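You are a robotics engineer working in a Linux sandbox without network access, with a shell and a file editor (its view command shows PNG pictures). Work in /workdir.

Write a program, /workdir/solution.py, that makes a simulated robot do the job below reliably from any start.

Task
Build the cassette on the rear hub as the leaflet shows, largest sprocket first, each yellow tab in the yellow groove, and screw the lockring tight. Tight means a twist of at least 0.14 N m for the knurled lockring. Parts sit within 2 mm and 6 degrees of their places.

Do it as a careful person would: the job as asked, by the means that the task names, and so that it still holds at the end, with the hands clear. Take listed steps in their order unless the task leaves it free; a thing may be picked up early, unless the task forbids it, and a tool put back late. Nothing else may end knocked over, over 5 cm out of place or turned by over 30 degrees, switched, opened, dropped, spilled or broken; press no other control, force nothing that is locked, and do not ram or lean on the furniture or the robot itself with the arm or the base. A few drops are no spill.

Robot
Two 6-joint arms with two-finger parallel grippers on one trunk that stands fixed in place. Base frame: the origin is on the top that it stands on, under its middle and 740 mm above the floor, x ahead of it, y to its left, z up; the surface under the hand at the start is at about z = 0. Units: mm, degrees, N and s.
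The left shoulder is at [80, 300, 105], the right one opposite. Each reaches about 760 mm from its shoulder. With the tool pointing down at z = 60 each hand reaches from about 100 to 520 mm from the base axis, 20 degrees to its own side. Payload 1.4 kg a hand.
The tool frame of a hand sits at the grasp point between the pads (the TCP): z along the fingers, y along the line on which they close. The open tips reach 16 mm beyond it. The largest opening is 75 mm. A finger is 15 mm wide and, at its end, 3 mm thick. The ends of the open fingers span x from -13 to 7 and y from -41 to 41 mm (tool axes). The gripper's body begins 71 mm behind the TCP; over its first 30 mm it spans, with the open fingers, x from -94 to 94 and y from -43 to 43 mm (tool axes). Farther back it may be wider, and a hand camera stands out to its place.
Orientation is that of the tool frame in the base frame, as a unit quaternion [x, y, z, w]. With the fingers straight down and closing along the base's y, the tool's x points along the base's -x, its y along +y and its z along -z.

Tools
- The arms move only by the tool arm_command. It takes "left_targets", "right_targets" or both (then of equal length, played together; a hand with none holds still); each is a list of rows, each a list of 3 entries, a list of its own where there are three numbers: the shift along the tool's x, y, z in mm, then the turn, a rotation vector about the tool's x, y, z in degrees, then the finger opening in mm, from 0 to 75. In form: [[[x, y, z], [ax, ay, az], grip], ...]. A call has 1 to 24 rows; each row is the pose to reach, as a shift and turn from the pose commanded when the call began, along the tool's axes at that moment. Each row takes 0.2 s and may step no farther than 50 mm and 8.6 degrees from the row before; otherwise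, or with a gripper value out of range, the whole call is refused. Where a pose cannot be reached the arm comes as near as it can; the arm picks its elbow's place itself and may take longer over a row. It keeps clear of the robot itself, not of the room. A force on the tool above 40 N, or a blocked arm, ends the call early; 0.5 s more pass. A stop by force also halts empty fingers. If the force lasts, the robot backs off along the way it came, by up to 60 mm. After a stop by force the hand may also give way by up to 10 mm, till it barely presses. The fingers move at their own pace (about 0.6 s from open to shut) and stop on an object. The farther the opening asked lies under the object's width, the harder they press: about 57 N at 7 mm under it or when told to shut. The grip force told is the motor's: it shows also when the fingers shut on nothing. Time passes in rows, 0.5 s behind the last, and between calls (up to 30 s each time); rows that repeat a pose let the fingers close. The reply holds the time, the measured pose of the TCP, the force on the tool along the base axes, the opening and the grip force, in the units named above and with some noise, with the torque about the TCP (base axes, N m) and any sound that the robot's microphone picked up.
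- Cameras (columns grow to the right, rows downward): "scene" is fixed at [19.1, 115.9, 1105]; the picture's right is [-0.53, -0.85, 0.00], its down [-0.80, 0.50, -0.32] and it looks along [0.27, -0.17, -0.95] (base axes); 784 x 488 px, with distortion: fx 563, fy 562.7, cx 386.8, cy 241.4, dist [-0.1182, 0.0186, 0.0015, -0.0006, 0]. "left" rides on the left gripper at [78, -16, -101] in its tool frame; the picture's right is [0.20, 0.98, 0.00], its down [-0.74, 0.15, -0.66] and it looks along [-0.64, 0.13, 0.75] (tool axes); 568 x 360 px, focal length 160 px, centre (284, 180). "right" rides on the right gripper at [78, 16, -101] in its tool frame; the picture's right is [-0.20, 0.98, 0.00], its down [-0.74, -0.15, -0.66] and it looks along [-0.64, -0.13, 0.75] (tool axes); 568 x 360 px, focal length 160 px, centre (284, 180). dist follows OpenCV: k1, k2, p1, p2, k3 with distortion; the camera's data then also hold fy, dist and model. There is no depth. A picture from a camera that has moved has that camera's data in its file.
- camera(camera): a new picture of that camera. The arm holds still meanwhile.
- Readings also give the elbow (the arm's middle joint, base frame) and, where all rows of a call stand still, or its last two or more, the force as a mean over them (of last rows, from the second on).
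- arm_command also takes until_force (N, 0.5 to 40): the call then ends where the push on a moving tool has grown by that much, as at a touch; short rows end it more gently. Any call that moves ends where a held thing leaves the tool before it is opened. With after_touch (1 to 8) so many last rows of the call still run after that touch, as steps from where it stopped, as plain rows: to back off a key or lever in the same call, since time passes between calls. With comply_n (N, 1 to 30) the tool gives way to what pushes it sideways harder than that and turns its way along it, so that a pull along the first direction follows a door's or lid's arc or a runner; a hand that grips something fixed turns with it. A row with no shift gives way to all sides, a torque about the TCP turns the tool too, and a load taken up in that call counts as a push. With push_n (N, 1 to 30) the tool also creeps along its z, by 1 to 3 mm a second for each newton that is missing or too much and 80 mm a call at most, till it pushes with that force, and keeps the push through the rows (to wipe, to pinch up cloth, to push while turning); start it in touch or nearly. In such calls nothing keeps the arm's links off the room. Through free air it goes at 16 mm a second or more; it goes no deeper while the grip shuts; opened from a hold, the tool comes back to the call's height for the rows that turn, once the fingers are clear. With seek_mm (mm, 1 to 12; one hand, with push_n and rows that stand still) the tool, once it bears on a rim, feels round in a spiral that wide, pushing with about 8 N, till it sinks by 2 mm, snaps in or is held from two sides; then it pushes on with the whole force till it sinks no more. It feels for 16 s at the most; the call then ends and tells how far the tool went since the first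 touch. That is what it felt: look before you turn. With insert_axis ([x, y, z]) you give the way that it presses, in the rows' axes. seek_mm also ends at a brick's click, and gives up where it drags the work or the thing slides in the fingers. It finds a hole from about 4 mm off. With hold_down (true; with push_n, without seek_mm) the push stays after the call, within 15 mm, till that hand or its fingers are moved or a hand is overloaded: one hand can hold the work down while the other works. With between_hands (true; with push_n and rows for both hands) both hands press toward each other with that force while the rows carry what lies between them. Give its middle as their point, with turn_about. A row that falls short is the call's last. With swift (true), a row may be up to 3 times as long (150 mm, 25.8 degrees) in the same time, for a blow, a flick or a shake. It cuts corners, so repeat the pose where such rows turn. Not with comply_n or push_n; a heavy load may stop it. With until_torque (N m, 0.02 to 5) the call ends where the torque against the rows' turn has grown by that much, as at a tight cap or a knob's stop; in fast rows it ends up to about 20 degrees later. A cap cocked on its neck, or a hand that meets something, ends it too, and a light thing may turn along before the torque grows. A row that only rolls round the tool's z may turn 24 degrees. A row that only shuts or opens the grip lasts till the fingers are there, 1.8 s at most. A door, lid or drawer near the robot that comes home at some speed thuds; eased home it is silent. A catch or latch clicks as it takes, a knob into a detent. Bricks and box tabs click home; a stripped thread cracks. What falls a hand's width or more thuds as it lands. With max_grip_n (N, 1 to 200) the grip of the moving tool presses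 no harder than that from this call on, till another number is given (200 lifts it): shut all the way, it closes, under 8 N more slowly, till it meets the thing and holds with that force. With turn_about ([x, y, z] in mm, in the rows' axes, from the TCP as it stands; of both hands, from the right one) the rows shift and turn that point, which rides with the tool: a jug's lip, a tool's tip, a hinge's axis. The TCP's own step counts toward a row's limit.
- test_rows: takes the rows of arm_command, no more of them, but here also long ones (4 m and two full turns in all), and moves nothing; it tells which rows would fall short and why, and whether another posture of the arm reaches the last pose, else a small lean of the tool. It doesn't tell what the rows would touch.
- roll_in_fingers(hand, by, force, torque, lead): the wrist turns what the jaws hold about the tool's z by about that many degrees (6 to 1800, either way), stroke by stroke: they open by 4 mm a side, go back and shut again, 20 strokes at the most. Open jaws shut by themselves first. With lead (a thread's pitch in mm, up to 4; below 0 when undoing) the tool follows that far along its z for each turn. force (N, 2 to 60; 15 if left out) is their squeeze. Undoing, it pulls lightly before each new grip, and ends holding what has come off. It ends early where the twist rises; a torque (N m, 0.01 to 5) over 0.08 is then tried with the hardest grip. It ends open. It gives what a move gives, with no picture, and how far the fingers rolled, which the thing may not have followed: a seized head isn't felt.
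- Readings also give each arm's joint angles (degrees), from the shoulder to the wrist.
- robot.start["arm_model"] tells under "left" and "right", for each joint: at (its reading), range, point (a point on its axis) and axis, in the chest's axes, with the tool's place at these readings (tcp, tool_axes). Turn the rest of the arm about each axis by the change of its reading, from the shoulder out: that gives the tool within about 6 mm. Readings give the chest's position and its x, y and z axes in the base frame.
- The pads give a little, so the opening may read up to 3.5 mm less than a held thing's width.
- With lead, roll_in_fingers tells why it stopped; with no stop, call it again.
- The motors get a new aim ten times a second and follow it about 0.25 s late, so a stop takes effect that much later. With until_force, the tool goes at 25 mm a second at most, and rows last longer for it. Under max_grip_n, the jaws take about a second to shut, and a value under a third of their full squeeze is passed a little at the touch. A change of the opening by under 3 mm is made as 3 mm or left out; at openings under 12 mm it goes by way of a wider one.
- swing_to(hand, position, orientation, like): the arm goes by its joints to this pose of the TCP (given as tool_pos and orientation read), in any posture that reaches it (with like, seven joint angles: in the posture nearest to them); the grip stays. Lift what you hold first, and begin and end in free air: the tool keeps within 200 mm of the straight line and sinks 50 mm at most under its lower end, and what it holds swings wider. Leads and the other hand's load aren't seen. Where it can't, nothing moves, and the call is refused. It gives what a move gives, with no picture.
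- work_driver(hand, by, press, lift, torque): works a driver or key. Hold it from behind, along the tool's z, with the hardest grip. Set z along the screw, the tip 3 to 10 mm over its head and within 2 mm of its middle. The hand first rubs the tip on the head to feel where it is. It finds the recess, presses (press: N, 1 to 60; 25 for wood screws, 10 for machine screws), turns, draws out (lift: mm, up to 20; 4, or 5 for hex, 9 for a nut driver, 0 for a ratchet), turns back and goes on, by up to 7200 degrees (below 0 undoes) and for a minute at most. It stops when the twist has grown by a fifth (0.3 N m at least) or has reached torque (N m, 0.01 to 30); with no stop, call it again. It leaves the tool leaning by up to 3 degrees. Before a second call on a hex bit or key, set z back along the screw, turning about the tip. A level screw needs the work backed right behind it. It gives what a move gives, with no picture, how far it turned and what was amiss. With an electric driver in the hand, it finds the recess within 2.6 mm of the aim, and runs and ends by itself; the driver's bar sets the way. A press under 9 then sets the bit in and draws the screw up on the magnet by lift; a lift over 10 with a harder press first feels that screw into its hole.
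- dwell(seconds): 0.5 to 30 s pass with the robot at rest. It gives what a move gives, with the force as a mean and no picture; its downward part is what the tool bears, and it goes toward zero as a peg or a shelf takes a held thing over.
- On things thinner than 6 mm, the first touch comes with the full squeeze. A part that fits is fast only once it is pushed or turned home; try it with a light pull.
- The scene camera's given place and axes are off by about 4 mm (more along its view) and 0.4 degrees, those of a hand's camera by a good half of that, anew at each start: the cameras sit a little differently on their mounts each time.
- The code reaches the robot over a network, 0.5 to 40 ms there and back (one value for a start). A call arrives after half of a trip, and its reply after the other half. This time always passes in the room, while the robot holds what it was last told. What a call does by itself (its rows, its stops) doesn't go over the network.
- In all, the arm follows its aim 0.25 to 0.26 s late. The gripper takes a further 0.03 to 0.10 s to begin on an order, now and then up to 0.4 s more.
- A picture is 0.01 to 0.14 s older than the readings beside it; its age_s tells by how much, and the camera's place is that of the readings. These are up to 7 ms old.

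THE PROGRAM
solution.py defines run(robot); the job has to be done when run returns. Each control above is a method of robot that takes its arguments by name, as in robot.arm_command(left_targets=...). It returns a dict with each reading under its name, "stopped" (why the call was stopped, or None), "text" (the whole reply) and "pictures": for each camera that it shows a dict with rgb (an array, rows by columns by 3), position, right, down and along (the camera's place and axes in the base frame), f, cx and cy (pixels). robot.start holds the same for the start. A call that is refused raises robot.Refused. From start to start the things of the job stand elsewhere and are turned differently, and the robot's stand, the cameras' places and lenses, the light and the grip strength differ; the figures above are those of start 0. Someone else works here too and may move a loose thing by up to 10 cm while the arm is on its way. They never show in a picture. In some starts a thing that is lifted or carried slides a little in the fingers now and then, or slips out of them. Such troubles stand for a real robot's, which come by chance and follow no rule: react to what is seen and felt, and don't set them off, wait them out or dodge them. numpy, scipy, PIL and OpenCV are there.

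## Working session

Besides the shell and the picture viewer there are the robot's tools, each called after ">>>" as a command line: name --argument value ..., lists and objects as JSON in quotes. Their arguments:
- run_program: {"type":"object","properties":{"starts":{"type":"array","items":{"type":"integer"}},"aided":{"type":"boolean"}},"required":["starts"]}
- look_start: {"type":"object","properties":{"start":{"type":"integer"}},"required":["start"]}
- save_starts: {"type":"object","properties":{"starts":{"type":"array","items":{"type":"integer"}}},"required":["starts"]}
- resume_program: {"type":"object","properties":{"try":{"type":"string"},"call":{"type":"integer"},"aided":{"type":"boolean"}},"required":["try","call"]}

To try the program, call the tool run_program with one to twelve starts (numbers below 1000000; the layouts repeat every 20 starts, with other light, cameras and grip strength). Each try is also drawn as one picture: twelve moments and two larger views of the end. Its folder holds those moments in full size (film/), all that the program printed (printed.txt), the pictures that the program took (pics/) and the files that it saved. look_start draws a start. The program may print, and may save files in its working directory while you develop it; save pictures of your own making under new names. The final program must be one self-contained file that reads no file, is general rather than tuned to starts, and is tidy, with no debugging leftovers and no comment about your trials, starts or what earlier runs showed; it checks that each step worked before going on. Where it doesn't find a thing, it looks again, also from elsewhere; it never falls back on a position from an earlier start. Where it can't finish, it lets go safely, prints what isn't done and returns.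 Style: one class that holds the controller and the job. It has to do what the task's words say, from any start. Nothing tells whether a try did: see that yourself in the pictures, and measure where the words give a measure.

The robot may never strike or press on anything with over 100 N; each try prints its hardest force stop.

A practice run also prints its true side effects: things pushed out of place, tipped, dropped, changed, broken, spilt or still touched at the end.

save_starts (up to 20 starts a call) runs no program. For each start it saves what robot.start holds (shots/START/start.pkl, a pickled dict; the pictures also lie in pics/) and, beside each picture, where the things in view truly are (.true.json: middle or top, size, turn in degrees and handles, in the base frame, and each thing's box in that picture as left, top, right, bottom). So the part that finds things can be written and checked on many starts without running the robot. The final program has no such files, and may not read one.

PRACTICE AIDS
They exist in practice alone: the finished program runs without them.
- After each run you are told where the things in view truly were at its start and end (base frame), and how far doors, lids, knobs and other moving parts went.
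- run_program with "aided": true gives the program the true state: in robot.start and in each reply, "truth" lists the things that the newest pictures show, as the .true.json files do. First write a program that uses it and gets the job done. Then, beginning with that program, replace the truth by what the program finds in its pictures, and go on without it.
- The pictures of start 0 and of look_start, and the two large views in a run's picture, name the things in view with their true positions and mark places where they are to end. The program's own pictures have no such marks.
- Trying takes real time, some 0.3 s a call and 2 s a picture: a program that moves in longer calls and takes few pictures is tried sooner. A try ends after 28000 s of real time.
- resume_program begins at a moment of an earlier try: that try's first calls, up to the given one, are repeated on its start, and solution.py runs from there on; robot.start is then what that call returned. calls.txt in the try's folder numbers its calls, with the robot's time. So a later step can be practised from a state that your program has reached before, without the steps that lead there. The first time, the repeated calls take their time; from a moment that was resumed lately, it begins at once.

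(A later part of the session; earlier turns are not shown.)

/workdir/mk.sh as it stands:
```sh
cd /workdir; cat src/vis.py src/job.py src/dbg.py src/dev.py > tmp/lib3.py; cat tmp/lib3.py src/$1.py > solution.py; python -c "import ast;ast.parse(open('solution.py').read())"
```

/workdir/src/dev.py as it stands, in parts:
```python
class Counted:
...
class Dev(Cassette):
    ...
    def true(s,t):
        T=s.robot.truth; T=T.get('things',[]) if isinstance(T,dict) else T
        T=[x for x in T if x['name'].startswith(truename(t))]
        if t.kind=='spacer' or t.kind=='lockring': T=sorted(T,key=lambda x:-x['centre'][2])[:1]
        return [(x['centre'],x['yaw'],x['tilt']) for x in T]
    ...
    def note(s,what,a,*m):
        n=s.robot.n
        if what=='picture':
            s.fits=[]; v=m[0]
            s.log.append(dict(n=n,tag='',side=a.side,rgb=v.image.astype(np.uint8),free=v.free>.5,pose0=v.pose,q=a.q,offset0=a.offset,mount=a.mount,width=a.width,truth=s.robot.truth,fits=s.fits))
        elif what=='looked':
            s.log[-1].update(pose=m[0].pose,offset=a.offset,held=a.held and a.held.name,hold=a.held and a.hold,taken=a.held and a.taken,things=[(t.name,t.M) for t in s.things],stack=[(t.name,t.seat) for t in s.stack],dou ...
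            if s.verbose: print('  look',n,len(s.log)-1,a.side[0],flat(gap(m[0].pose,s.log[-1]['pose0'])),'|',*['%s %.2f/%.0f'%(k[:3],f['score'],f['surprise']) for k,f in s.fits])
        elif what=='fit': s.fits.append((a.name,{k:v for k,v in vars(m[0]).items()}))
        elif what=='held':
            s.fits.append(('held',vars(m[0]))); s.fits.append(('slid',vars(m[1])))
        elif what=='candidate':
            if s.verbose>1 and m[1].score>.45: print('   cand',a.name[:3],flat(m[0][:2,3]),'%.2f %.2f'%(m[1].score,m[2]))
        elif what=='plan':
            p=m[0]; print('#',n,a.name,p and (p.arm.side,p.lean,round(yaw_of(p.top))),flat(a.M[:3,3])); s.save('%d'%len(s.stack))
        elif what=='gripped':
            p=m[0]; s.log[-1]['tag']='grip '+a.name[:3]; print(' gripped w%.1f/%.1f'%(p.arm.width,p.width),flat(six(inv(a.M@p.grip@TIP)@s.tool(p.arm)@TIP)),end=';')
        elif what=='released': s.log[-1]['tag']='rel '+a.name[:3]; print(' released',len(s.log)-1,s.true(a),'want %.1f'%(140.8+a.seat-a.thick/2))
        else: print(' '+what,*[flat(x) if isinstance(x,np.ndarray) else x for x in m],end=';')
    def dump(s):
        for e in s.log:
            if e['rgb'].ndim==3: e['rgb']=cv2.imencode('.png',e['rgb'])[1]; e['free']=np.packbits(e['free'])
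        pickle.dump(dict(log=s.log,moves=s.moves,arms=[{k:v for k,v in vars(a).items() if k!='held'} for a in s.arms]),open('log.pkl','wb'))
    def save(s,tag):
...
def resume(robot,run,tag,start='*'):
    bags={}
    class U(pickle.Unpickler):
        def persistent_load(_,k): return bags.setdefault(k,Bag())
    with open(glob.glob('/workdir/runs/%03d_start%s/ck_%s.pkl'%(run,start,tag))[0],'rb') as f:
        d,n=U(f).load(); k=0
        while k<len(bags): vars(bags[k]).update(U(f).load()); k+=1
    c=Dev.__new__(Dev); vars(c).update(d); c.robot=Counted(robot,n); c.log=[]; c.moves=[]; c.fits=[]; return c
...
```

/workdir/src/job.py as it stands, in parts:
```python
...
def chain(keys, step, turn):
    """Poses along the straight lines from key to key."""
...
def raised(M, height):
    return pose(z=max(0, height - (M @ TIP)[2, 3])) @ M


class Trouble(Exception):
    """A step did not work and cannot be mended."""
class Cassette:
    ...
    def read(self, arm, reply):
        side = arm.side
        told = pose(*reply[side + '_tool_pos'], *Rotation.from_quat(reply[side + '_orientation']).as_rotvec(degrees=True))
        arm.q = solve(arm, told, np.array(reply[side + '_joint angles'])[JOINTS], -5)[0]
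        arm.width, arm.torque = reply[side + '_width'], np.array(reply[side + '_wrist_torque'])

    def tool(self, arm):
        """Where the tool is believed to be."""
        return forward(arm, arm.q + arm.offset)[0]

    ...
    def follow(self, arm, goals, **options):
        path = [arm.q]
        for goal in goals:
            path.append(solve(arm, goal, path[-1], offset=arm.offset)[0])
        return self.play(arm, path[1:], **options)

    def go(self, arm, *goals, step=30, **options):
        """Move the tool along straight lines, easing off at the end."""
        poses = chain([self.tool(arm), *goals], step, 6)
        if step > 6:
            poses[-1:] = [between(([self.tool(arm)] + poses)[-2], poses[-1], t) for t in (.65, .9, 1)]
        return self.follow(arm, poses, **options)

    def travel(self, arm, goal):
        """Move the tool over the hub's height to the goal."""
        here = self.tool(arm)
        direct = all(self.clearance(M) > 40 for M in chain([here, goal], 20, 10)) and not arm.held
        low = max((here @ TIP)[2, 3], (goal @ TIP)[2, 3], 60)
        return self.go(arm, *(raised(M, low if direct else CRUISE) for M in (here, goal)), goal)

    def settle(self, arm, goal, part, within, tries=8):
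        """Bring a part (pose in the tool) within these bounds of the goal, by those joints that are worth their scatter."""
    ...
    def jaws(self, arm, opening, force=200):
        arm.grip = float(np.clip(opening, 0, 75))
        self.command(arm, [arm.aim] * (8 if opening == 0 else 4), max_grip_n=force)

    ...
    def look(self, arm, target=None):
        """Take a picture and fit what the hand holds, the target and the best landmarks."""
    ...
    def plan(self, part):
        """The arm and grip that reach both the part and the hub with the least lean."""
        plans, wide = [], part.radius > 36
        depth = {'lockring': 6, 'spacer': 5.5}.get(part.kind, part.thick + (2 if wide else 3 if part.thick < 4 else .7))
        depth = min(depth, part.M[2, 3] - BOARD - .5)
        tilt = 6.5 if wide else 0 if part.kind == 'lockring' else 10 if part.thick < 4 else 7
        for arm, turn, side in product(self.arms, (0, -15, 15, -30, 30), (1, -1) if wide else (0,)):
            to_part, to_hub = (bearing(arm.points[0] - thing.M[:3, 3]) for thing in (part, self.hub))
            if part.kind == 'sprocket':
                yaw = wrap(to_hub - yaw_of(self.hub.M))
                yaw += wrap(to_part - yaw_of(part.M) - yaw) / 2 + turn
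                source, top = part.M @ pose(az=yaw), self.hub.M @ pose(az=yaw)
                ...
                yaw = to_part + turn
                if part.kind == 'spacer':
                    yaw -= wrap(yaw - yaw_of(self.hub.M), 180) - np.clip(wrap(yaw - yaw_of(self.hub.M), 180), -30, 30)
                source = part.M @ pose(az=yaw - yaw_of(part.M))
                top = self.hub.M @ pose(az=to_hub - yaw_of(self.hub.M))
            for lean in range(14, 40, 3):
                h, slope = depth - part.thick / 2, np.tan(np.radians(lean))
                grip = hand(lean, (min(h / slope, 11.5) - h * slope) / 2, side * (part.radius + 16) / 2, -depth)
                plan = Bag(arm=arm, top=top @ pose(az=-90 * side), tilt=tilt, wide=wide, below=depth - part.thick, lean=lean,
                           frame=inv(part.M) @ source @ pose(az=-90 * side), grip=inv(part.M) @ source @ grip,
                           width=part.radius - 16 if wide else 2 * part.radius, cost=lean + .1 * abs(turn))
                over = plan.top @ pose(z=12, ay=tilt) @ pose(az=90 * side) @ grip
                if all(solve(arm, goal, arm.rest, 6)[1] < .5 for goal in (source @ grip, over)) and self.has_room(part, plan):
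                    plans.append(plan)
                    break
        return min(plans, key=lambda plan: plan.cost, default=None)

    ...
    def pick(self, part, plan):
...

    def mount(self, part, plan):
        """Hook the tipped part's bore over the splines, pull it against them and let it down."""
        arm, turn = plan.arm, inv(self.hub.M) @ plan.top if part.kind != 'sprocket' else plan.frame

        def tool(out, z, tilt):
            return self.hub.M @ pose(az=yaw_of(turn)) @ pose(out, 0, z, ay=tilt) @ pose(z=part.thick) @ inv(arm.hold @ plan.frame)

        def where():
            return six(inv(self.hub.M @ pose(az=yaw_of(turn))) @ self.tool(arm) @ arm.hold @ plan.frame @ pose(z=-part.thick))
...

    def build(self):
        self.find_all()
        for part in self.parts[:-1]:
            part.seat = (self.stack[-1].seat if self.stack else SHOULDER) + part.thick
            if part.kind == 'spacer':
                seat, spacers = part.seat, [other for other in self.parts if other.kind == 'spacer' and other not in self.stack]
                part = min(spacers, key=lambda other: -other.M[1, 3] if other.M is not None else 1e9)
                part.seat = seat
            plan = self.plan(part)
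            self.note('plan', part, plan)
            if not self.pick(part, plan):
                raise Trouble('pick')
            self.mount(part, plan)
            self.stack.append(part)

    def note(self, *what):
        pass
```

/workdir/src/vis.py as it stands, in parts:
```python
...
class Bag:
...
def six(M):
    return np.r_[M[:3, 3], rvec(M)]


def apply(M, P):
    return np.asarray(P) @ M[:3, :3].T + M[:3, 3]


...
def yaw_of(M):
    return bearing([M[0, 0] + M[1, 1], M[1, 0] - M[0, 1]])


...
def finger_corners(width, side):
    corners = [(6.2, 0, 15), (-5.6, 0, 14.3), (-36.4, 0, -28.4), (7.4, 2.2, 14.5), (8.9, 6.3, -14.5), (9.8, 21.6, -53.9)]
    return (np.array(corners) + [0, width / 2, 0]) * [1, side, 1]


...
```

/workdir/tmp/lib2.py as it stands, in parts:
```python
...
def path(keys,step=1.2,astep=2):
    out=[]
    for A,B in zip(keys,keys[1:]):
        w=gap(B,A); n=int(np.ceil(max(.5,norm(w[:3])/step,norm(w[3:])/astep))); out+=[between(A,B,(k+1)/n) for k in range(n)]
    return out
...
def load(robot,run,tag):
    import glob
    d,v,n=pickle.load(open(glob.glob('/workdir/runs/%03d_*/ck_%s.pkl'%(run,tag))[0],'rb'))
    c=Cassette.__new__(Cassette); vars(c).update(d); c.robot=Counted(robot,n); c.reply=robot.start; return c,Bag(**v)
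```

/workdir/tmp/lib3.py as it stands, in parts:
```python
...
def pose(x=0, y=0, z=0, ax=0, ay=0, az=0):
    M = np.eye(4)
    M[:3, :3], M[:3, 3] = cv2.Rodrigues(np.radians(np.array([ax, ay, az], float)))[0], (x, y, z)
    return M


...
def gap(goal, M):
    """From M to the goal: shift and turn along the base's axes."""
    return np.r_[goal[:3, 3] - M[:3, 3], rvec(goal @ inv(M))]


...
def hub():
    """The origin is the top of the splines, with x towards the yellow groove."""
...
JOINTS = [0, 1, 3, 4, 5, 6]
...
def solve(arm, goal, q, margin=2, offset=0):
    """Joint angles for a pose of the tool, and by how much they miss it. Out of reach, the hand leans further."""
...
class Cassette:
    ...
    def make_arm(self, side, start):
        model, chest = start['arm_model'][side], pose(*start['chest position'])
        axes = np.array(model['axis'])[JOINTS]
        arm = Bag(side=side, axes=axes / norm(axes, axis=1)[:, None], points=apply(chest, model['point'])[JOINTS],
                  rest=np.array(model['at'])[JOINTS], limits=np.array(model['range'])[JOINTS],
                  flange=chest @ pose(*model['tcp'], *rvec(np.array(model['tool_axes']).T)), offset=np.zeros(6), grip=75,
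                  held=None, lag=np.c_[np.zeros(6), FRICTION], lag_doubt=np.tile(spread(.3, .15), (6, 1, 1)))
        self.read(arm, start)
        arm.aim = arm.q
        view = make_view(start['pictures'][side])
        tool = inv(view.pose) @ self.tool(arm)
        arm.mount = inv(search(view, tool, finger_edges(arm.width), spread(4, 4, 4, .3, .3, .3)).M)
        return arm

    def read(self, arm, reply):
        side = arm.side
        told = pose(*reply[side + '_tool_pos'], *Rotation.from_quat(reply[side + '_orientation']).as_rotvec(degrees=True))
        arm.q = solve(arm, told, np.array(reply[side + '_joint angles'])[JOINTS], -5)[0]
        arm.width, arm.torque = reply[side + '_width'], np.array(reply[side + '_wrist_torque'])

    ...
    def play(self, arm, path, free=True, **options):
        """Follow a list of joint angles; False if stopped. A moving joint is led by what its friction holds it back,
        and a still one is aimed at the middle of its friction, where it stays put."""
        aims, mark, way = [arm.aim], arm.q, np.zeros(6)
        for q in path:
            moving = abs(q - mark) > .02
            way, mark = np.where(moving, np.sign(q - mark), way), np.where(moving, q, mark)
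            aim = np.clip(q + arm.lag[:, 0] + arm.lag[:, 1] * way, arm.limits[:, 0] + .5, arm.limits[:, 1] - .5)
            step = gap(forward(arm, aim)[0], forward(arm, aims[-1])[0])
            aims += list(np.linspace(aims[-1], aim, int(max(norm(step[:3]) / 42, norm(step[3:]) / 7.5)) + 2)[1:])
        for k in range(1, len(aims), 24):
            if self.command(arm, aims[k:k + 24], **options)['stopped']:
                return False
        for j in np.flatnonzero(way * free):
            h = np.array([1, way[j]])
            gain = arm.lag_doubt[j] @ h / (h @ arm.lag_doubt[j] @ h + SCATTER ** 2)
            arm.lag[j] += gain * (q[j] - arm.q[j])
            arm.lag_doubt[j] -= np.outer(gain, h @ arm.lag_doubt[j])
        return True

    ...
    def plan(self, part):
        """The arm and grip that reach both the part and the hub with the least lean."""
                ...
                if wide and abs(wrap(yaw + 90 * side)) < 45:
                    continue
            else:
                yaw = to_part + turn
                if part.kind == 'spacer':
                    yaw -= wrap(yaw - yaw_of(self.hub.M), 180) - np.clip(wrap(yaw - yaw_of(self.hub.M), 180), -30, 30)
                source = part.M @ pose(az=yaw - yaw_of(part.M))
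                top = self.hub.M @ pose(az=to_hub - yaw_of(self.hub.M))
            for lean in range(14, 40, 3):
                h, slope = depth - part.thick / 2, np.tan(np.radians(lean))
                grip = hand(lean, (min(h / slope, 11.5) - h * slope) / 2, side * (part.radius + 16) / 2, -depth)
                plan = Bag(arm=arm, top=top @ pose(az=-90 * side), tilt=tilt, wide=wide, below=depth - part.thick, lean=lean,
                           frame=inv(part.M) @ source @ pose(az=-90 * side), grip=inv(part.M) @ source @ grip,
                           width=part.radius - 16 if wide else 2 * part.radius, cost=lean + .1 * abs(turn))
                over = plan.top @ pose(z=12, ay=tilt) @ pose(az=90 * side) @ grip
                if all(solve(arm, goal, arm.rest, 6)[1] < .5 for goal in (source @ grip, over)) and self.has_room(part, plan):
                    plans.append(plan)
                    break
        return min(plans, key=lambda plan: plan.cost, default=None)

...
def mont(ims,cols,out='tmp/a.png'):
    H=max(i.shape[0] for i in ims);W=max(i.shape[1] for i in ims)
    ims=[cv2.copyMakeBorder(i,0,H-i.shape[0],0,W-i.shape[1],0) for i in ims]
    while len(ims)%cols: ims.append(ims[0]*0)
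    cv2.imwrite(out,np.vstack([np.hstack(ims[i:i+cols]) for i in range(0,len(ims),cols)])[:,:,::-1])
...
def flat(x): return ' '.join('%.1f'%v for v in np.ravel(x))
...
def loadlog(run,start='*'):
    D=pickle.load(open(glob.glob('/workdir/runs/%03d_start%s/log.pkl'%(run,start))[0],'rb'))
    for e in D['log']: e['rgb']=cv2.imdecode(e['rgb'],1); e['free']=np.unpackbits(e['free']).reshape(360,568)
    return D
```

>>> run_program --starts '[0]' --aided true

```text
start 0: the program ran to its end; ended at 60 s after 28 calls; force stops 0; side effects: none; picture: runs/022_start0/film.png
truly, at the start (base frame, mm): twenty eight tooth sprocket middle [425.0, 185.0, 17.0], turned -82.0 degrees; cassette spacer middle [226.0, 94.0, 17.0], turned -90.0 degrees; twenty six tooth sprocket middle [428.0, -448.0, 17.0], turned -104.0 degrees; cassette spacer middle [226.0, 19.0, 17.0], turned -90.0 degrees; twenty four tooth sprocket middle [435.0, 40.0, 17.0], turned -85.0 degrees; cassette spacer middle [226.0, -56.0, 17.0], turned -90.0 degrees; twenty two tooth sprocket middle [438.0, -310.0, 17.0], turned -73.0 degrees; cassette spacer middle [226.0, -131.0, 17.0], turned -90.0 degrees; twenty tooth sprocket middle [285.0, 200.0, 17.0], turned -99.0 degrees; cassette spacer middle [226.0, -206.0, 17.0], turned -90.0 degrees; eighteen tooth sprocket middle [295.0, -465.0, 17.0], turned -78.0 degrees; cassette spacer middle [226.0, -281.0, 17.0], turned -90.0 degrees; sixteen tooth sprocket middle [310.0, 85.0, 17.0], turned -96.0 degrees; cassette spacer middle [226.0, -356.0, 17.0], turned -90.0 degrees; fourteen tooth sprocket middle [320.0, -358.0, 17.0], turned -106.0 degrees; twelve tooth sprocket middle [320.0, -8.0, 18.0], turned -80.0 degrees
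truly, at the end (base frame, mm): twenty eight tooth sprocket middle [425.0, 185.0, 17.0], turned -82.0 degrees; cassette spacer middle [226.0, 94.0, 17.0], turned -90.0 degrees; twenty six tooth sprocket middle [428.0, -448.0, 17.0], turned -104.0 degrees; cassette spacer middle [226.0, 19.0, 17.0], turned -90.0 degrees; twenty four tooth sprocket middle [435.0, 40.0, 17.0], turned -85.0 degrees; cassette spacer middle [226.0, -56.0, 17.0], turned -90.0 degrees; twenty two tooth sprocket middle [438.0, -310.0, 17.0], turned -73.0 degrees; cassette spacer middle [226.0, -131.0, 17.0], turned -90.0 degrees; cassette spacer middle [226.0, -206.0, 17.0], turned -90.0 degrees; eighteen tooth sprocket middle [295.0, -465.0, 17.0], turned -78.0 degrees; cassette spacer middle [226.0, -281.0, 17.0], turned -90.0 degrees; sixteen tooth sprocket middle [310.0, 85.0, 17.0], turned -96.0 degrees; cassette spacer middle [226.0, -356.0, 17.0], turned -90.0 degrees; fourteen tooth sprocket middle [320.0, -358.0, 17.0], turned -106.0 degrees; twelve tooth sprocket middle [320.0, -8.0, 18.0], turned -80.0 degrees; knurled lockring middle [329.0, -265.0, 15.0], turned 86.0 degrees
0
   cand spa 224.5 93.6 0.88 0.00
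   cand 16- 308.5 83.1 0.66 0.00
   cand 12- 316.0 -11.4 0.65 0.00
  look 17 4 l 3.2 -3.3 2.3 -0.4 -0.2 0.1 | 16- 0.79/1 spa 0.98/1 spa 0.89/0
   cand 20- 284.5 196.9 0.74 0.00
  look 21 5 r -1.5 -0.9 0.1 0.1 -0.1 0.3 | 14- 0.93/1 loc 1.00/4
   cand 26- 409.0 -452.4 0.67 0.00
   cand 22- 422.5 -315.9 0.72 0.00
   cand 18- 280.0 -465.9 0.90 0.00
  look 24 6 r 0.1 -1.1 -0.6 0.1 0.3 -0.4 | 22- 0.82/0 26- 0.79/1 hub 0.93/4 14- 0.93/0 loc 1.00/1 12- 0.84/1
  look 28 7 l 2.6 0.0 -3.3 0.4 0.5 -0.2 | 12- 0.93/0 hub 0.86/5 26- 0.48/1
   cand 28- 427.0 173.4 0.74 0.00
   cand 24- 431.5 29.4 0.68 0.00
None 7.886066866999999
hub 342.4 -137.4 140.8 0.1 0.0 178.0 1.7 2.6 0.1 0.1 0.1 0.5
28-tooth sprocket 426.8 174.4 17.8 0.0 -0.0 -173.8 3.4 3.3 0.1 0.1 0.1 0.5
spacer 212.1 -357.5 18.5 0.0 0.0 5.1 2.0 1.9 0.1 0.1 0.1 7.4
26-tooth sprocket 409.7 -456.0 17.8 0.0 -0.0 164.2 2.6 3.1 0.1 0.1 0.1 0.5
spacer 214.3 -282.8 18.5 -0.0 0.0 3.5 1.6 1.9 0.1 0.1 0.1 7.9
24-tooth sprocket 432.4 29.7 17.8 0.0 0.0 -176.8 2.5 3.2 0.1 0.1 0.1 0.5
spacer 216.5 -208.0 18.5 -0.0 -0.0 2.8 1.5 2.0 0.1 0.1 0.1 4.2
22-tooth sprocket 423.9 -319.2 17.8 -0.0 0.0 -164.8 1.8 3.1 0.1 0.1 0.1 0.5
spacer 218.7 -133.3 18.5 -0.0 -0.0 1.5 1.7 2.1 0.1 0.1 0.1 4.7
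20-tooth sprocket 286.1 195.2 17.8 -0.0 0.0 169.4 3.2 2.5 0.1 0.1 0.1 0.5
spacer 224.6 92.3 18.5 0.0 0.0 4.6 2.7 2.3 0.1 0.1 0.1 5.7
18-tooth sprocket 277.1 -468.6 17.8 0.0 0.0 -169.9 2.7 2.3 0.1 0.1 0.1 0.6
spacer 222.3 17.2 18.5 0.0 -0.0 1.5 2.4 2.3 0.1 0.1 0.1 3.9
16-tooth sprocket 308.3 79.4 17.8 0.0 -0.0 172.1 2.7 2.6 0.1 0.1 0.1 0.5
spacer 219.8 -58.2 18.5 0.0 -0.0 2.9 2.1 2.3 0.1 0.1 0.1 5.6
14-tooth sprocket 305.4 -363.2 17.9 0.0 -0.0 162.3 2.0 2.4 0.1 0.1 0.1 0.5
12-tooth sprocket 316.5 -13.9 20.3 0.0 -0.0 -172.2 2.3 2.6 0.1 0.1 0.1 0.5
lockring 317.1 -271.1 20.6 0.0 -0.0 -8.5 1.6 2.5 0.1 0.1 0.1 7.5
28-tooth sprocket ('left', 29, 48) 0.7
spacer ('right', 14, -150) 0.3
26-tooth sprocket ('right', 14, 100) 0.5
spacer ('right', 14, -150) 0.3
24-tooth sprocket ('right', 14, -57) 0.3
spacer ('right', 14, -150) 0.1
22-tooth sprocket ('right', 14, 95) 0.4
spacer ('right', 26, -150) 0.2
20-tooth sprocket ('right', 17, 142) 0.4
spacer ('right', 14, -150) 0.1
18-tooth sprocket ('right', 14, 80) 0.5
spacer ('right', 14, -150) 0.1
16-tooth sprocket ('right', 14, -134) 0.1
spacer ('right', 14, -150) 0.1
14-tooth sprocket ('right', 14, -164) 0.4
12-tooth sprocket ('right', 14, -161) 0.2
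lockring ('right', 14, -150) 0.4
```

```bash
cd /workdir; python - <<'E'
s=open('src/job.py').read()
s=s.replace("cost=lean + .1 * abs(turn))","cost=lean + .1 * abs(turn) + .02 * norm(arm.points[0] - part.M[:3, 3]))")
open('src/job.py','w').write(s)
s=open('src/dev.py').read()
s=s.replace("""print(' released',len(s.log)-1,s.true(a),'want %.1f'%(140.8+a.seat-a.thick/2))""","""print(' released',len(s.log)-1,s.true(a),'want %.1f'%(140.8+a.seat-a.thick/2)); s.check(a)""")
s=s.replace("    def dump(s):","""    def check(s,a):
        t=s.true(a)
        if t and abs(t[0][0][2]-(140.8+a.seat-a.thick/2))>1.6: raise Trouble('not seated')
    def dump(s):""")
open('src/dev.py','w').write(s)
E
cat > src/y2.py <<'E'
def run(robot):
    c=Dev(Counted(robot)); c.verbose=0
    try: c.build(); c.save('end')
    except Trouble as e: print('TROUBLE',e)
    finally: c.dump()
E
sh mk.sh y2
```

```text
(no output)
```

>>> run_program --starts '[0]' --aided true

```text
start 0: the program ran to its end; ended at 93 s after 54 calls; force stops 0; side effects: rear hub is still touched; picture: runs/023_start0/film.png
truly, at the start (base frame, mm): twenty eight tooth sprocket middle [425.0, 185.0, 17.0], turned -82.0 degrees; cassette spacer middle [226.0, 94.0, 17.0], turned -90.0 degrees; twenty six tooth sprocket middle [428.0, -448.0, 17.0], turned -104.0 degrees; cassette spacer middle [226.0, 19.0, 17.0], turned -90.0 degrees; twenty four tooth sprocket middle [435.0, 40.0, 17.0], turned -85.0 degrees; cassette spacer middle [226.0, -56.0, 17.0], turned -90.0 degrees; twenty two tooth sprocket middle [438.0, -310.0, 17.0], turned -73.0 degrees; cassette spacer middle [226.0, -131.0, 17.0], turned -90.0 degrees; twenty tooth sprocket middle [285.0, 200.0, 17.0], turned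 -99.0 degrees; cassette spacer middle [226.0, -206.0, 17.0], turned -90.0 degrees; eighteen tooth sprocket middle [295.0, -465.0, 17.0], turned -78.0 degrees; cassette spacer middle [226.0, -281.0, 17.0], turned -90.0 degrees; sixteen tooth sprocket middle [310.0, 85.0, 17.0], turned -96.0 degrees; cassette spacer middle [226.0, -356.0, 17.0], turned -90.0 degrees; fourteen tooth sprocket middle [320.0, -358.0, 17.0], turned -106.0 degrees; twelve tooth sprocket middle [320.0, -8.0, 18.0], turned -80.0 degrees
truly, at the end (base frame, mm): twenty eight tooth sprocket middle [352.0, -129.0, 141.0], turned -86.0 degrees; twenty six tooth sprocket middle [428.0, -448.0, 17.0], turned -104.0 degrees; cassette spacer middle [226.0, 19.0, 17.0], turned -90.0 degrees; twenty four tooth sprocket middle [435.0, 40.0, 17.0], turned -85.0 degrees; cassette spacer middle [226.0, -56.0, 17.0], turned -90.0 degrees; twenty two tooth sprocket middle [438.0, -310.0, 17.0], turned -73.0 degrees; cassette spacer middle [226.0, -131.0, 17.0], turned -90.0 degrees; twenty tooth sprocket middle [285.0, 200.0, 17.0], turned -99.0 degrees; cassette spacer middle [226.0, -206.0, 17.0], turned -90.0 degrees; eighteen tooth sprocket middle [295.0, -465.0, 17.0], turned -78.0 degrees; cassette spacer middle [226.0, -281.0, 17.0], turned -90.0 degrees; sixteen tooth sprocket middle [310.0, 85.0, 17.0], turned -96.0 degrees; cassette spacer middle [226.0, -356.0, 17.0], turned -90.0 degrees; fourteen tooth sprocket middle [320.0, -358.0, 17.0], turned -106.0 degrees; twelve tooth sprocket middle [320.0, -8.0, 18.0], turned -80.0 degrees; knurled lockring middle [329.0, -265.0, 15.0], turned 87.0 degrees
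# 28 28-tooth sprocket ('left', 29, 48) 420.5 180.5 17.8
 gripped w41.4/43.0 1.1 1.0 0.4 -1.0 0.1 0.0; start -2.8 -12.1 29.0 -5.0 8.1 -0.2; pulled -1.7 -0.3 -1.7 0.5 5.2 0.2; hooked 2.3 -0.8 -0.6 1.8 4.8 0.6; released 14 [([352.0, -129.0, 141.0], -86.0, 4)] want 106.0
TROUBLE not seated
```

```bash
cd /workdir; cat > tmp/l.py <<'E'
import sys; sys.path.insert(0,'tmp')
from lib3 import *
# l.py run start a:b  -> moves and looks by call number
D=loadlog(int(sys.argv[1]),sys.argv[2]); a,b=map(int,sys.argv[3].split(':')); out=[]
for n,side,q0,aims,q,w,F,T in D['moves']:
    if a<=n<b: out.append((n,'%d %s rows%d q %s | aim-q %s w%.1f F %s'%(n,side[0],len(aims),flat(q),flat(aims[-1]-q),w,flat(F))))
for i,e in enumerate(D['log']):
    if a<=e['n']<b: out.append((e['n'],'%d LOOK %d d %s | %s'%(e['n'],i,flat(gap(e['pose'],e['pose0'])),' '.join('%s %.2f/%.0f'%(k[:4],f['score'],f['surprise']) for k,f in e['fits']))))
for n,s in sorted(out): print(s)
E
cat > tmp/s.py <<'E'
import sys; sys.path.insert(0,'tmp')
from lib3 import *
# s.py run start idx,idx|a:b|tagprefix [scale] [box] [cols]
L=loadlog(int(sys.argv[1]),sys.argv[2])['log']; A=sys.argv[3:]
ids=range(*map(int,A[0].split(':'))) if ':' in A[0] else [i for i,e in enumerate(L) if e['tag'].startswith(A[0])] if A[0][0].isalpha() else [int(i) for i in A[0].split(',')]
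sc=float(A[1]) if len(A)>1 else 2; b=[int(x) for x in (A[2] if len(A)>2 else '170,50,400,240').split(',')]
ims=[]
for i in ids:
    if i>=len(L): break
    im=cv2.resize(L[i]['rgb'][b[1]:b[3],b[0]:b[2]],None,fx=sc,fy=sc,interpolation=cv2.INTER_CUBIC); im=(255*(im/255)**.75).astype(np.uint8); cv2.putText(im,'%d %s'%(i,L[i]['tag']),(3,14),0,.5,(255,0,255),1); ims.append(im)
mont(ims,int(A[3]) if len(A)>3 else 4)
E
python tmp/l.py 23 0 28:60; python tmp/s.py 23 0 9:15 1 60,0,500,300 3
```

```text
28 LOOK 7 d -1.6 4.6 -0.1 0.8 0.8 0.6 | hub 0.86/1 26-t 0.52/4 12-t 0.91/1 28-t 0.87/1 24-t 0.86/1
29 l rows12 q 22.1 7.9 107.5 36.6 85.5 -9.3 | aim-q -0.3 0.5 0.6 -0.7 -0.1 -0.4 w55.9 F -0.5 0.7 0.2
30 LOOK 8 d 5.8 -2.9 3.6 -0.1 -0.3 -0.5 | 28-t 0.84/1 24-t 0.76/0 16-t 0.83/1 12-t 0.72/4
31 l rows5 q 21.8 9.3 115.8 26.8 85.7 -8.9 | aim-q -0.1 0.4 0.7 -0.6 0.2 0.5 w55.9 F -0.1 0.2 2.1
32 LOOK 9 d 0.4 -0.6 0.4 -0.0 0.0 -0.0 | 28-t 0.76/0 16-t 0.79/1 24-t 0.64/0 12-t 0.74/0
33 l rows3 q 22.0 10.1 118.0 23.5 85.8 -9.1 | aim-q 0.1 0.5 0.3 -0.1 0.0 -0.3 w55.9 F 0.5 0.2 1.4
34 l rows1 q 21.8 10.2 117.3 24.1 85.8 -8.9 | aim-q 0.2 -0.3 -0.4 0.2 0.4 0.5 w55.9 F -0.9 1.1 -1.5
35 l rows1 q 21.8 10.1 117.9 23.8 85.5 -8.9 | aim-q -0.0 -0.1 0.2 0.2 -0.1 0.1 w55.9 F 2.0 -1.6 -0.5
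36 l rows1 q 22.1 10.2 117.9 23.6 86.8 -8.3 | aim-q 0.2 -0.3 0.0 -0.4 0.0 0.4 w55.9 F -0.2 0.1 -0.6
37 l rows1 q 22.2 10.1 118.0 23.4 86.7 -8.4 | aim-q 0.3 -0.1 -0.1 0.0 0.2 0.1 w55.9 F 1.3 0.6 -0.8
38 l rows1 q 22.2 10.1 118.0 23.4 86.7 -8.4 | aim-q 0.0 -0.2 -0.0 -0.1 -0.3 0.1 w55.9 F 1.1 -0.4 0.3
39 l rows1 q 22.2 10.0 118.0 23.5 86.7 -8.4 | aim-q 0.3 -0.1 -0.1 -0.2 0.0 0.1 w55.9 F 0.2 -0.6 -0.1
40 l rows8 q 22.3 10.1 117.8 23.6 86.8 -8.4 | aim-q 0.2 -0.2 0.1 -0.3 -0.0 0.1 w41.4 F 1.0 0.7 0.1
41 LOOK 10 d 1.2 0.6 -0.5 0.0 0.1 0.4 | 28-t 0.65/1 16-t 0.77/3 24-t 0.56/1
42 l rows4 q 22.2 9.2 115.9 27.3 86.8 -8.3 | aim-q 0.1 -1.3 -0.7 -0.1 -0.0 -0.0 w41.4 F 0.3 -0.1 -2.7
43 l rows20 q 60.2 51.5 17.7 80.9 95.1 20.0 | aim-q 0.1 4.7 -9.5 4.6 0.5 0.4 w41.4 F -0.6 0.4 -1.5
44 LOOK 11 d -1.5 -0.1 -1.4 0.5 0.2 -0.3 | held 0.56/1 slid 0.56/0 hub 1.00/0 24-t 0.85/1 26-t 0.52/0 22-t 0.63/1 lock 1.00/0 14-t 0.69/1
45 l rows5 q 59.8 52.1 19.7 80.4 95.4 19.7 | aim-q -0.4 -0.5 -0.4 0.2 0.4 -0.1 w41.4 F 0.1 -2.1 -1.9
46 LOOK 12 d -1.8 -0.8 -0.9 0.1 0.1 -0.3 | held 0.58/0 slid 0.58/0 24-t 0.85/3 hub 0.99/1 26-t 0.50/0 lock 1.00/0 14-t 0.69/1 22-t 0.61/0
47 l rows1 q 59.4 51.4 22.5 75.4 95.3 20.0 | aim-q -0.4 7.2 -14.8 6.9 -0.3 0.3 w41.4 F -1.7 2.2 -2.4
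48 l rows1 q 59.4 49.1 27.5 74.5 95.1 20.1 | aim-q -0.1 0.5 -3.1 2.9 -0.1 0.0 w41.4 F 2.4 -4.0 0.2
49 l rows2 q 59.4 51.9 17.0 76.8 95.3 20.0 | aim-q -0.2 0.3 -2.6 -0.3 -0.0 -0.4 w41.4 F -0.1 0.8 -1.3
50 l rows13 q 60.1 54.0 18.8 79.0 96.5 20.3 | aim-q 0.2 2.9 -0.8 -2.1 -0.5 0.7 w41.4 F -1.4 1.6 6.5
51 LOOK 13 d 2.5 1.5 0.6 0.1 -0.2 0.4 | held 0.55/2 slid 0.56/0 24-t 0.83/2 hub 1.00/1 26-t 0.52/0 lock 0.99/0 14-t 0.72/0 22-t 0.62/0
52 l rows4 q 60.1 53.7 19.1 78.6 96.3 20.5 | aim-q 0.2 3.1 -1.1 -1.7 -0.3 0.4 w50.5 F 0.3 0.3 0.6
53 l rows5 q 60.1 51.5 21.8 78.6 96.0 20.6 | aim-q -0.1 -2.0 1.9 0.5 0.3 -0.3 w50.5 F 1.5 -1.4 0.6
54 LOOK 14 d -0.4 -0.4 -0.1 -0.1 0.5 -0.6 | hub 0.62/8 24-t 0.84/2 22-t 0.52/2 26-t 0.51/0 lock 1.00/2 14-t 0.70/1
```

View /workdir/tmp/a.png

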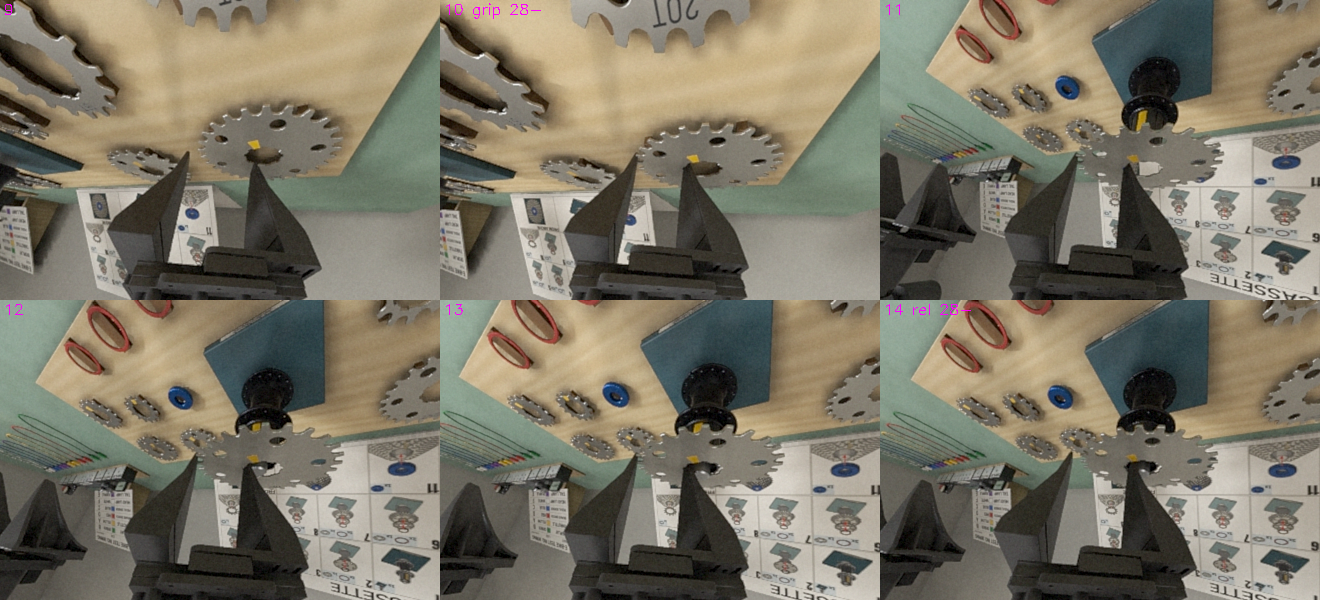

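```bash
cd /workdir; python - <<'E'
s=open('src/job.py').read()
s=s.replace("""        self.read(arm, start)
        arm.aim = arm.q
""","""        arm.limits[2, 0] = 30  # a straighter elbow follows its aim badly
        self.read(arm, start)
        arm.aim = arm.q
""")
s=s.replace("[JOINTS], -5)[0]","[JOINTS], -30)[0]")
s=s.replace("arm.lag[j] += gain * (q[j] - arm.q[j])","arm.lag[j] += gain * np.clip(q[j] - arm.q[j], -.7, .7)")
s=s.replace("arm.limits[:, 0] + .5, arm.limits[:, 1] - .5)","arm.limits[:, 0] + .3, arm.limits[:, 1] - .3)")
s=s.replace("for lean in range(14, 40, 3)","for lean in range(14, 39, 2)").replace("solve(arm, goal, arm.rest, 6)","solve(arm, goal, arm.rest, 5)")
open('src/job.py','w').write(s)
E
sh mk.sh y2; cat > tmp/o2.py <<'E'
import sys; sys.path.insert(0,'tmp')
from lib3 import *
class R:
    Refused=Exception
    def __init__(s,k): s.start=pickle.load(open('shots/%d/start.pkl'%k,'rb'))
B={28:(425,185,-82),26:(428,-448,-104),24:(435,40,-85),22:(438,-310,-73),20:(285,200,-99),18:(295,-465,-78),16:(310,85,-96),14:(320,-358,-106),12:(320,-8,-80)}
c=Dev(Counted(R(0))); print(c.arms[0].limits.T)
for sx,sy in ((0,0),(0,50),(0,100),(0,150),(-50,-50),(-50,100)):
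    c.hub.M=pose(350+sx,-130+sy,140.8,az=180); k=0
    for t in c.parts:
        if t.kind=='sprocket': x,y,a=B[int(t.name[:2])]; t.M=pose(x+sx,y+sy,t.rest,az=a-90)
        elif t.kind=='spacer': t.M=pose(226+sx,94-75*k+sy,t.rest); k+=1
        else: t.M=pose(328+sx,-266+sy,t.rest)
    print(sx,sy,*['%s:%s'%(t.name[:2],p and '%s%d'%(p.arm.side[0],p.lean)) for t in c.parts for p in [c.plan(t)]])
E
python tmp/o2.py
```

```text
[[-148.  -88.   30.  -88.    2. -118.]
 [ 173.  118.  175.   88.  178.  118.]]
0 0 28:l30 sp:r14 26:r14 sp:r14 24:r14 sp:r14 22:r14 sp:r22 20:r20 sp:r14 18:r14 sp:r14 16:r14 sp:r14 14:r14 12:r14 lo:r14
0 50 28:l22 sp:l14 26:r14 sp:l14 24:l22 sp:r14 22:r14 sp:r26 20:l22 sp:r14 18:r14 sp:r14 16:l14 sp:r14 14:r14 12:r14 lo:r14
0 100 28:l16 sp:l14 26:r14 sp:l14 24:l16 sp:l14 22:r14 sp:r30 20:l16 sp:r14 18:r14 sp:r14 16:l14 sp:r14 14:r14 12:l14 lo:r14
0 150 28:l14 sp:l14 26:r14 sp:l14 24:l14 sp:l14 22:r14 sp:l30 20:l14 sp:r14 18:r14 sp:r14 16:l14 sp:r14 14:r14 12:l14 lo:r14
-50 -50 28:r14 sp:r14 26:r14 sp:r14 24:r14 sp:r14 22:r14 sp:r22 20:r14 sp:r14 18:r14 sp:r14 16:r14 sp:r14 14:r14 12:r14 lo:r14
-50 100 28:l14 sp:l14 26:r14 sp:l14 24:l14 sp:l14 22:r14 sp:r30 20:l14 sp:r14 18:r14 sp:r14 16:l14 sp:r14 14:r14 12:r14 lo:r14
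```

```bash
cd /workdir; sed -i 's/solve(arm, goal, arm.rest, 5)/solve(arm, goal, arm.rest, np.array([5, 5, 17, 6, 8, 8]))/' src/job.py; sh mk.sh y2; python tmp/o2.py
```

```text
[[-148.  -88.   30.  -88.    2. -118.]
 [ 173.  118.  175.   88.  178.  118.]]
0 0 28:l34 sp:r14 26:r14 sp:r14 24:r16 sp:r14 22:r14 sp:r22 20:r22 sp:r14 18:r14 sp:r14 16:r14 sp:r14 14:r14 12:r14 lo:r14
0 50 28:l26 sp:l14 26:r14 sp:l14 24:l26 sp:r14 22:r14 sp:r26 20:l26 sp:r14 18:r14 sp:r14 16:l14 sp:r14 14:r14 12:r14 lo:r14
0 100 28:l18 sp:l14 26:r14 sp:l14 24:l18 sp:l14 22:r14 sp:r30 20:l18 sp:r14 18:r14 sp:r14 16:l14 sp:r14 14:r14 12:l14 lo:r14
0 150 28:l14 sp:l14 26:r16 sp:l14 24:l14 sp:l14 22:r16 sp:l30 20:l14 sp:r14 18:r16 sp:r14 16:l14 sp:r14 14:r14 12:l14 lo:r16
-50 -50 28:r20 sp:r14 26:r14 sp:r14 24:r14 sp:r14 22:r14 sp:r22 20:r14 sp:r14 18:r14 sp:r14 16:r14 sp:r14 14:r14 12:r14 lo:r14
-50 100 28:l14 sp:l14 26:r14 sp:l14 24:l14 sp:l14 22:r14 sp:r30 20:l14 sp:r14 18:r14 sp:r14 16:l14 sp:r14 14:r14 12:r14 lo:r14
```

>>> run_program --starts '[0,2]' --aided true

```text
start 0: the program ran to its end; ended at 90 s after 54 calls; force stops 0; side effects: none; picture: runs/024_start0/film.png
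truly, at the start (base frame, mm): twenty eight tooth sprocket middle [425.0, 185.0, 17.0], turned -82.0 degrees; cassette spacer middle [226.0, 94.0, 17.0], turned -90.0 degrees; twenty six tooth sprocket middle [428.0, -448.0, 17.0], turned -104.0 degrees; cassette spacer middle [226.0, 19.0, 17.0], turned -90.0 degrees; twenty four tooth sprocket middle [435.0, 40.0, 17.0], turned -85.0 degrees; cassette spacer middle [226.0, -56.0, 17.0], turned -90.0 degrees; twenty two tooth sprocket middle [438.0, -310.0, 17.0], turned -73.0 degrees; cassette spacer middle [226.0, -131.0, 17.0], turned -90.0 degrees; twenty tooth sprocket middle [285.0, 200.0, 17.0], turned -99.0 degrees; cassette spacer middle [226.0, -206.0, 17.0], turned -90.0 degrees; eighteen tooth sprocket middle [295.0, -465.0, 17.0], turned -78.0 degrees; cassette spacer middle [226.0, -281.0, 17.0], turned -90.0 degrees; sixteen tooth sprocket middle [310.0, 85.0, 17.0], turned -96.0 degrees; cassette spacer middle [226.0, -356.0, 17.0], turned -90.0 degrees; fourteen tooth sprocket middle [320.0, -358.0, 17.0], turned -106.0 degrees; twelve tooth sprocket middle [320.0, -8.0, 18.0], turned -80.0 degrees
truly, at the end (base frame, mm): twenty eight tooth sprocket middle [351.0, -129.0, 141.0], turned -88.0 degrees; twenty six tooth sprocket middle [428.0, -448.0, 17.0], turned -104.0 degrees; cassette spacer middle [226.0, 19.0, 17.0], turned -90.0 degrees; twenty four tooth sprocket middle [435.0, 40.0, 17.0], turned -85.0 degrees; cassette spacer middle [226.0, -56.0, 17.0], turned -90.0 degrees; twenty two tooth sprocket middle [438.0, -310.0, 17.0], turned -73.0 degrees; cassette spacer middle [226.0, -131.0, 17.0], turned -90.0 degrees; twenty tooth sprocket middle [285.0, 200.0, 17.0], turned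 -99.0 degrees; cassette spacer middle [226.0, -206.0, 17.0], turned -90.0 degrees; eighteen tooth sprocket middle [295.0, -465.0, 17.0], turned -78.0 degrees; cassette spacer middle [226.0, -281.0, 17.0], turned -90.0 degrees; sixteen tooth sprocket middle [310.0, 85.0, 17.0], turned -96.0 degrees; cassette spacer middle [226.0, -356.0, 17.0], turned -90.0 degrees; fourteen tooth sprocket middle [320.0, -358.0, 17.0], turned -106.0 degrees; knurled lockring middle [329.0, -265.0, 15.0], turned 86.0 degrees; rear hub middle [350.0, -130.0, 79.0], turned -90.0 degrees
# 28 28-tooth sprocket ('left', 34, 48) 420.0 179.1 17.8
 gripped w41.0/43.0 -0.4 0.6 0.4 -0.3 0.1 0.1; start 1.9 -0.1 5.3 0.4 6.0 -0.0; pulled 0.4 1.2 -1.0 0.2 5.6 0.6; hooked 2.1 0.7 -0.3 -0.3 5.5 0.9; released 14 [([351.0, -129.0, 141.0], -88.0, 3)] want 106.0
TROUBLE not seated

start 2: the program ran to its end; ended at 107 s after 60 calls; force stops 0; side effects: none; picture: runs/024_start2/film.png
truly, at the start (base frame, mm): twenty eight tooth sprocket middle [425.0, 335.0, 17.0], turned -82.0 degrees; cassette spacer middle [226.0, 244.0, 17.0], turned -90.0 degrees; twenty six tooth sprocket middle [428.0, -298.0, 17.0], turned -104.0 degrees; cassette spacer middle [226.0, 169.0, 17.0], turned -90.0 degrees; twenty four tooth sprocket middle [435.0, 190.0, 17.0], turned -85.0 degrees; cassette spacer middle [226.0, 94.0, 17.0], turned -90.0 degrees; twenty two tooth sprocket middle [438.0, -160.0, 17.0], turned -73.0 degrees; cassette spacer middle [226.0, 19.0, 17.0], turned -90.0 degrees; twenty tooth sprocket middle [285.0, 350.0, 17.0], turned -99.0 degrees; cassette spacer middle [226.0, -56.0, 17.0], turned -90.0 degrees; eighteen tooth sprocket middle [295.0, -315.0, 17.0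], turned -78.0 degrees; cassette spacer middle [226.0, -131.0, 17.0], turned -90.0 degrees; sixteen tooth sprocket middle [310.0, 235.0, 17.0], turned -96.0 degrees; cassette spacer middle [226.0, -206.0, 17.0], turned -90.0 degrees; fourteen tooth sprocket middle [320.0, -208.0, 17.0], turned -106.0 degrees; twelve tooth sprocket middle [320.0, 142.0, 18.0], turned -80.0 degrees
truly, at the end (base frame, mm): twenty eight tooth sprocket middle [351.0, 19.0, 142.0], turned -88.0 degrees; twenty six tooth sprocket middle [428.0, -298.0, 17.0], turned -104.0 degrees; cassette spacer middle [226.0, 169.0, 17.0], turned -90.0 degrees; twenty four tooth sprocket middle [435.0, 190.0, 17.0], turned -85.0 degrees; cassette spacer middle [226.0, 94.0, 17.0], turned -90.0 degrees; twenty two tooth sprocket middle [438.0, -160.0, 17.0], turned -73.0 degrees; cassette spacer middle [226.0, 19.0, 17.0], turned -90.0 degrees; twenty tooth sprocket middle [285.0, 350.0, 17.0], turned -99.0 degrees; cassette spacer middle [226.0, -56.0, 17.0], turned -90.0 degrees; eighteen tooth sprocket middle [295.0, -315.0, 17.0], turned -78.0 degrees; cassette spacer middle [226.0, -131.0, 17.0], turned -90.0 degrees; sixteen tooth sprocket middle [310.0, 235.0, 17.0], turned -96.0 degrees; cassette spacer middle [226.0, -206.0, 17.0], turned -90.0 degrees; fourteen tooth sprocket middle [320.0, -208.0, 17.0], turned -106.0 degrees; twelve tooth sprocket middle [320.0, 142.0, 18.0], turned -80.0 degrees; knurled lockring middle [287.0, -101.0, 15.0], turned -19.0 degrees
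# 39 28-tooth sprocket ('left', 14, 66) 421.9 333.6 17.8
 gripped w42.8/43.0 0.5 1.1 0.8 0.2 -0.2 1.9; start 1.6 0.3 4.4 -0.1 5.8 0.0; pulled -0.7 -0.7 1.2 -0.5 5.8 0.1; hooked 1.3 -1.4 1.5 -0.7 5.6 0.4; released 17 [([351.0, 19.0, 142.0], -88.0, 6)] want 106.0
TROUBLE not seated
```

```bash
cd /workdir; python - <<'E'
s=open('src/job.py').read()
s=s.replace("part.thick + (2 if wide else","part.thick + (.8 if wide else")
a=s.index("    def mount("); b=s.index("    def build(")
s=s[:a]+'''    def top(self, plan):
        """The frame on top of the splines whose x points to the side that the part is tipped to."""
        return self.hub.M @ pose(az=plan.turn)

    def underside(self, plan):
        """The middle of the held part's underside, in the tool."""
        return plan.arm.hold @ plan.frame @ pose(z=-plan.part.thick)

    def over(self, plan, out, across, z, tilt, yaw=0):
        """The tool's pose that puts the held part there."""
        return self.top(plan) @ pose(out, across, z, ay=tilt) @ pose(az=yaw) @ inv(self.underside(plan))

    def where(self, plan):
        return six(inv(self.top(plan)) @ self.tool(plan.arm) @ self.underside(plan))

    def guide(self, plan, keys, step=1.5):
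        return self.follow(plan.arm, chain([self.over(plan, *key) for key in keys], step, 2), free=False)

    def bring(self, plan):
        arm, tilt = plan.arm, plan.tilt
        self.travel(arm, self.over(plan, 0, 0, 32, tilt))
        self.look(arm, self.hub)
        self.go(arm, self.over(plan, 2, 0, 14, tilt), self.over(plan, 2, 0, 6, tilt), step=6)
        self.look(arm, self.hub)

    def mount(self, part, plan):
        """Hook the tipped part's bore over the splines, pull it against them and let it down."""
        arm, tilt = plan.arm, plan.tilt
        self.bring(plan)
        self.settle(arm, self.top(plan) @ pose(2, 0, 5, ay=tilt), self.underside(plan), (1, .5, 1.5, 1.2, 1.2, 1))
        self.note('start', part, self.where(plan))
        if plan.wide:
            self.guide(plan, [(2, 0, 5, tilt), (2, 0, -1, tilt), (-6, 0, -1, tilt)])
        else:
            self.guide(plan, [(2, 0, 5, tilt), (2, 0, -2, tilt), (-4, 0, -4, tilt), (-4, 0, -7, 0), (0, 0, -10, 0)])
        self.note('pulled', part, self.where(plan))
        self.look(arm, self.hub)
        self.note('hooked', part, self.where(plan))
        if not plan.wide and self.where(plan)[2] < -2:
            floor = part.seat - part.thick + plan.below
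            if floor < self.where(plan)[2] - 3:
                self.go(arm, self.over(plan, 0, 0, floor + 1, 0), step=4, free=False)
        self.jaws(arm, arm.width + 9)
        arm.held = None
        self.go(arm, raised(self.tool(arm), self.hub.M[2, 3] + 22), step=8)
        self.look(arm, self.hub)
        self.note('released', part, plan)

'''+s[b:]
s=s.replace("plan = Bag(arm=arm, top=top @ pose(az=-90 * side), tilt","plan = Bag(arm=arm, part=part, turn=yaw_of(inv(self.hub.M) @ top) - 90 * side, tilt")
s=s.replace("over = plan.top @ pose(z=12","over = self.top(plan) @ pose(z=12")
open('src/job.py','w').write(s)
s=open('src/dev.py').read()
s=s.replace("round(yaw_of(p.top))","round(p.turn)")
open('src/dev.py','w').write(s)
E
cat > src/y3.py <<'E'
def run(robot):
    c=resume(robot,24,'0',2)
    try: test(c)
    finally: c.dump()
def test(c):
    part=c.parts[0]; plan=c.plan(part); arm=plan.arm; plan.tilt=10
    c.pick(part,plan); c.bring(plan); c.plan0=plan; c.save('S'); print('S',c.robot.n,'tips',flat([apply(inv(arm.hold),finger_corners(arm.width,s)[0])[2] for s in (1,-1)]))
    def show(tag):
        k=c.where(plan); F=c.moves[-1][6]; c.look(arm,c.hub); print(' ',tag,flat(c.where(plan)),'| kin',flat(k[:3]),'F',flat(F),c.true(part))
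    wig=lambda o,z,t:[(o,a,z,t) for a in (0,4,-4,3,-3,1.5,-1.5,0)]
    for name,t,lat,keys in [('a',10,0,lambda t,l:[(2,l,-3,t),(-9,l,-3,t)]),('b',10,1.5,lambda t,l:[(2,l,-3,t),(-9,l,-3,t)]),('c',13,-1.5,lambda t,l:[(2,l,-3,t),(-9,l,-4,t)]),('d',8,0,lambda t,l:[(2,l,-2,t),(-9,l,-2,t)])]:
        c.go(arm,c.over(plan,2,lat,6,t),step=4); c.look(arm,c.hub)
        c.settle(arm,c.top(plan)@pose(2,lat,5,ay=t),c.underside(plan),(1,.5,1.5,1.2,1.2,1)); print(name,t,lat,flat(c.where(plan)))
        K=keys(t,lat); c.guide(plan,[(2,lat,5,t)]+K); show('pull')
        c.guide(plan,[K[-1]]+wig(-9,K[-1][2],t),2.5); show('wiggle')
        if t>8: c.guide(plan,[(-9,0,K[-1][2],t),(-9,0,-3,7)]); show('lower')
        if name!='d': c.guide(plan,[(-9,0,-3,7),(0,0,-1,8),(0,0,6,8)])
    c.jaws(arm,arm.width+9); print(c.true(part)); arm.held=None
    c.go(arm,raised(c.tool(arm),c.hub.M[2,3]+22),step=8); c.look(arm,c.hub); print(c.true(part))
E
sh mk.sh y3
```

```text
(no output)
```

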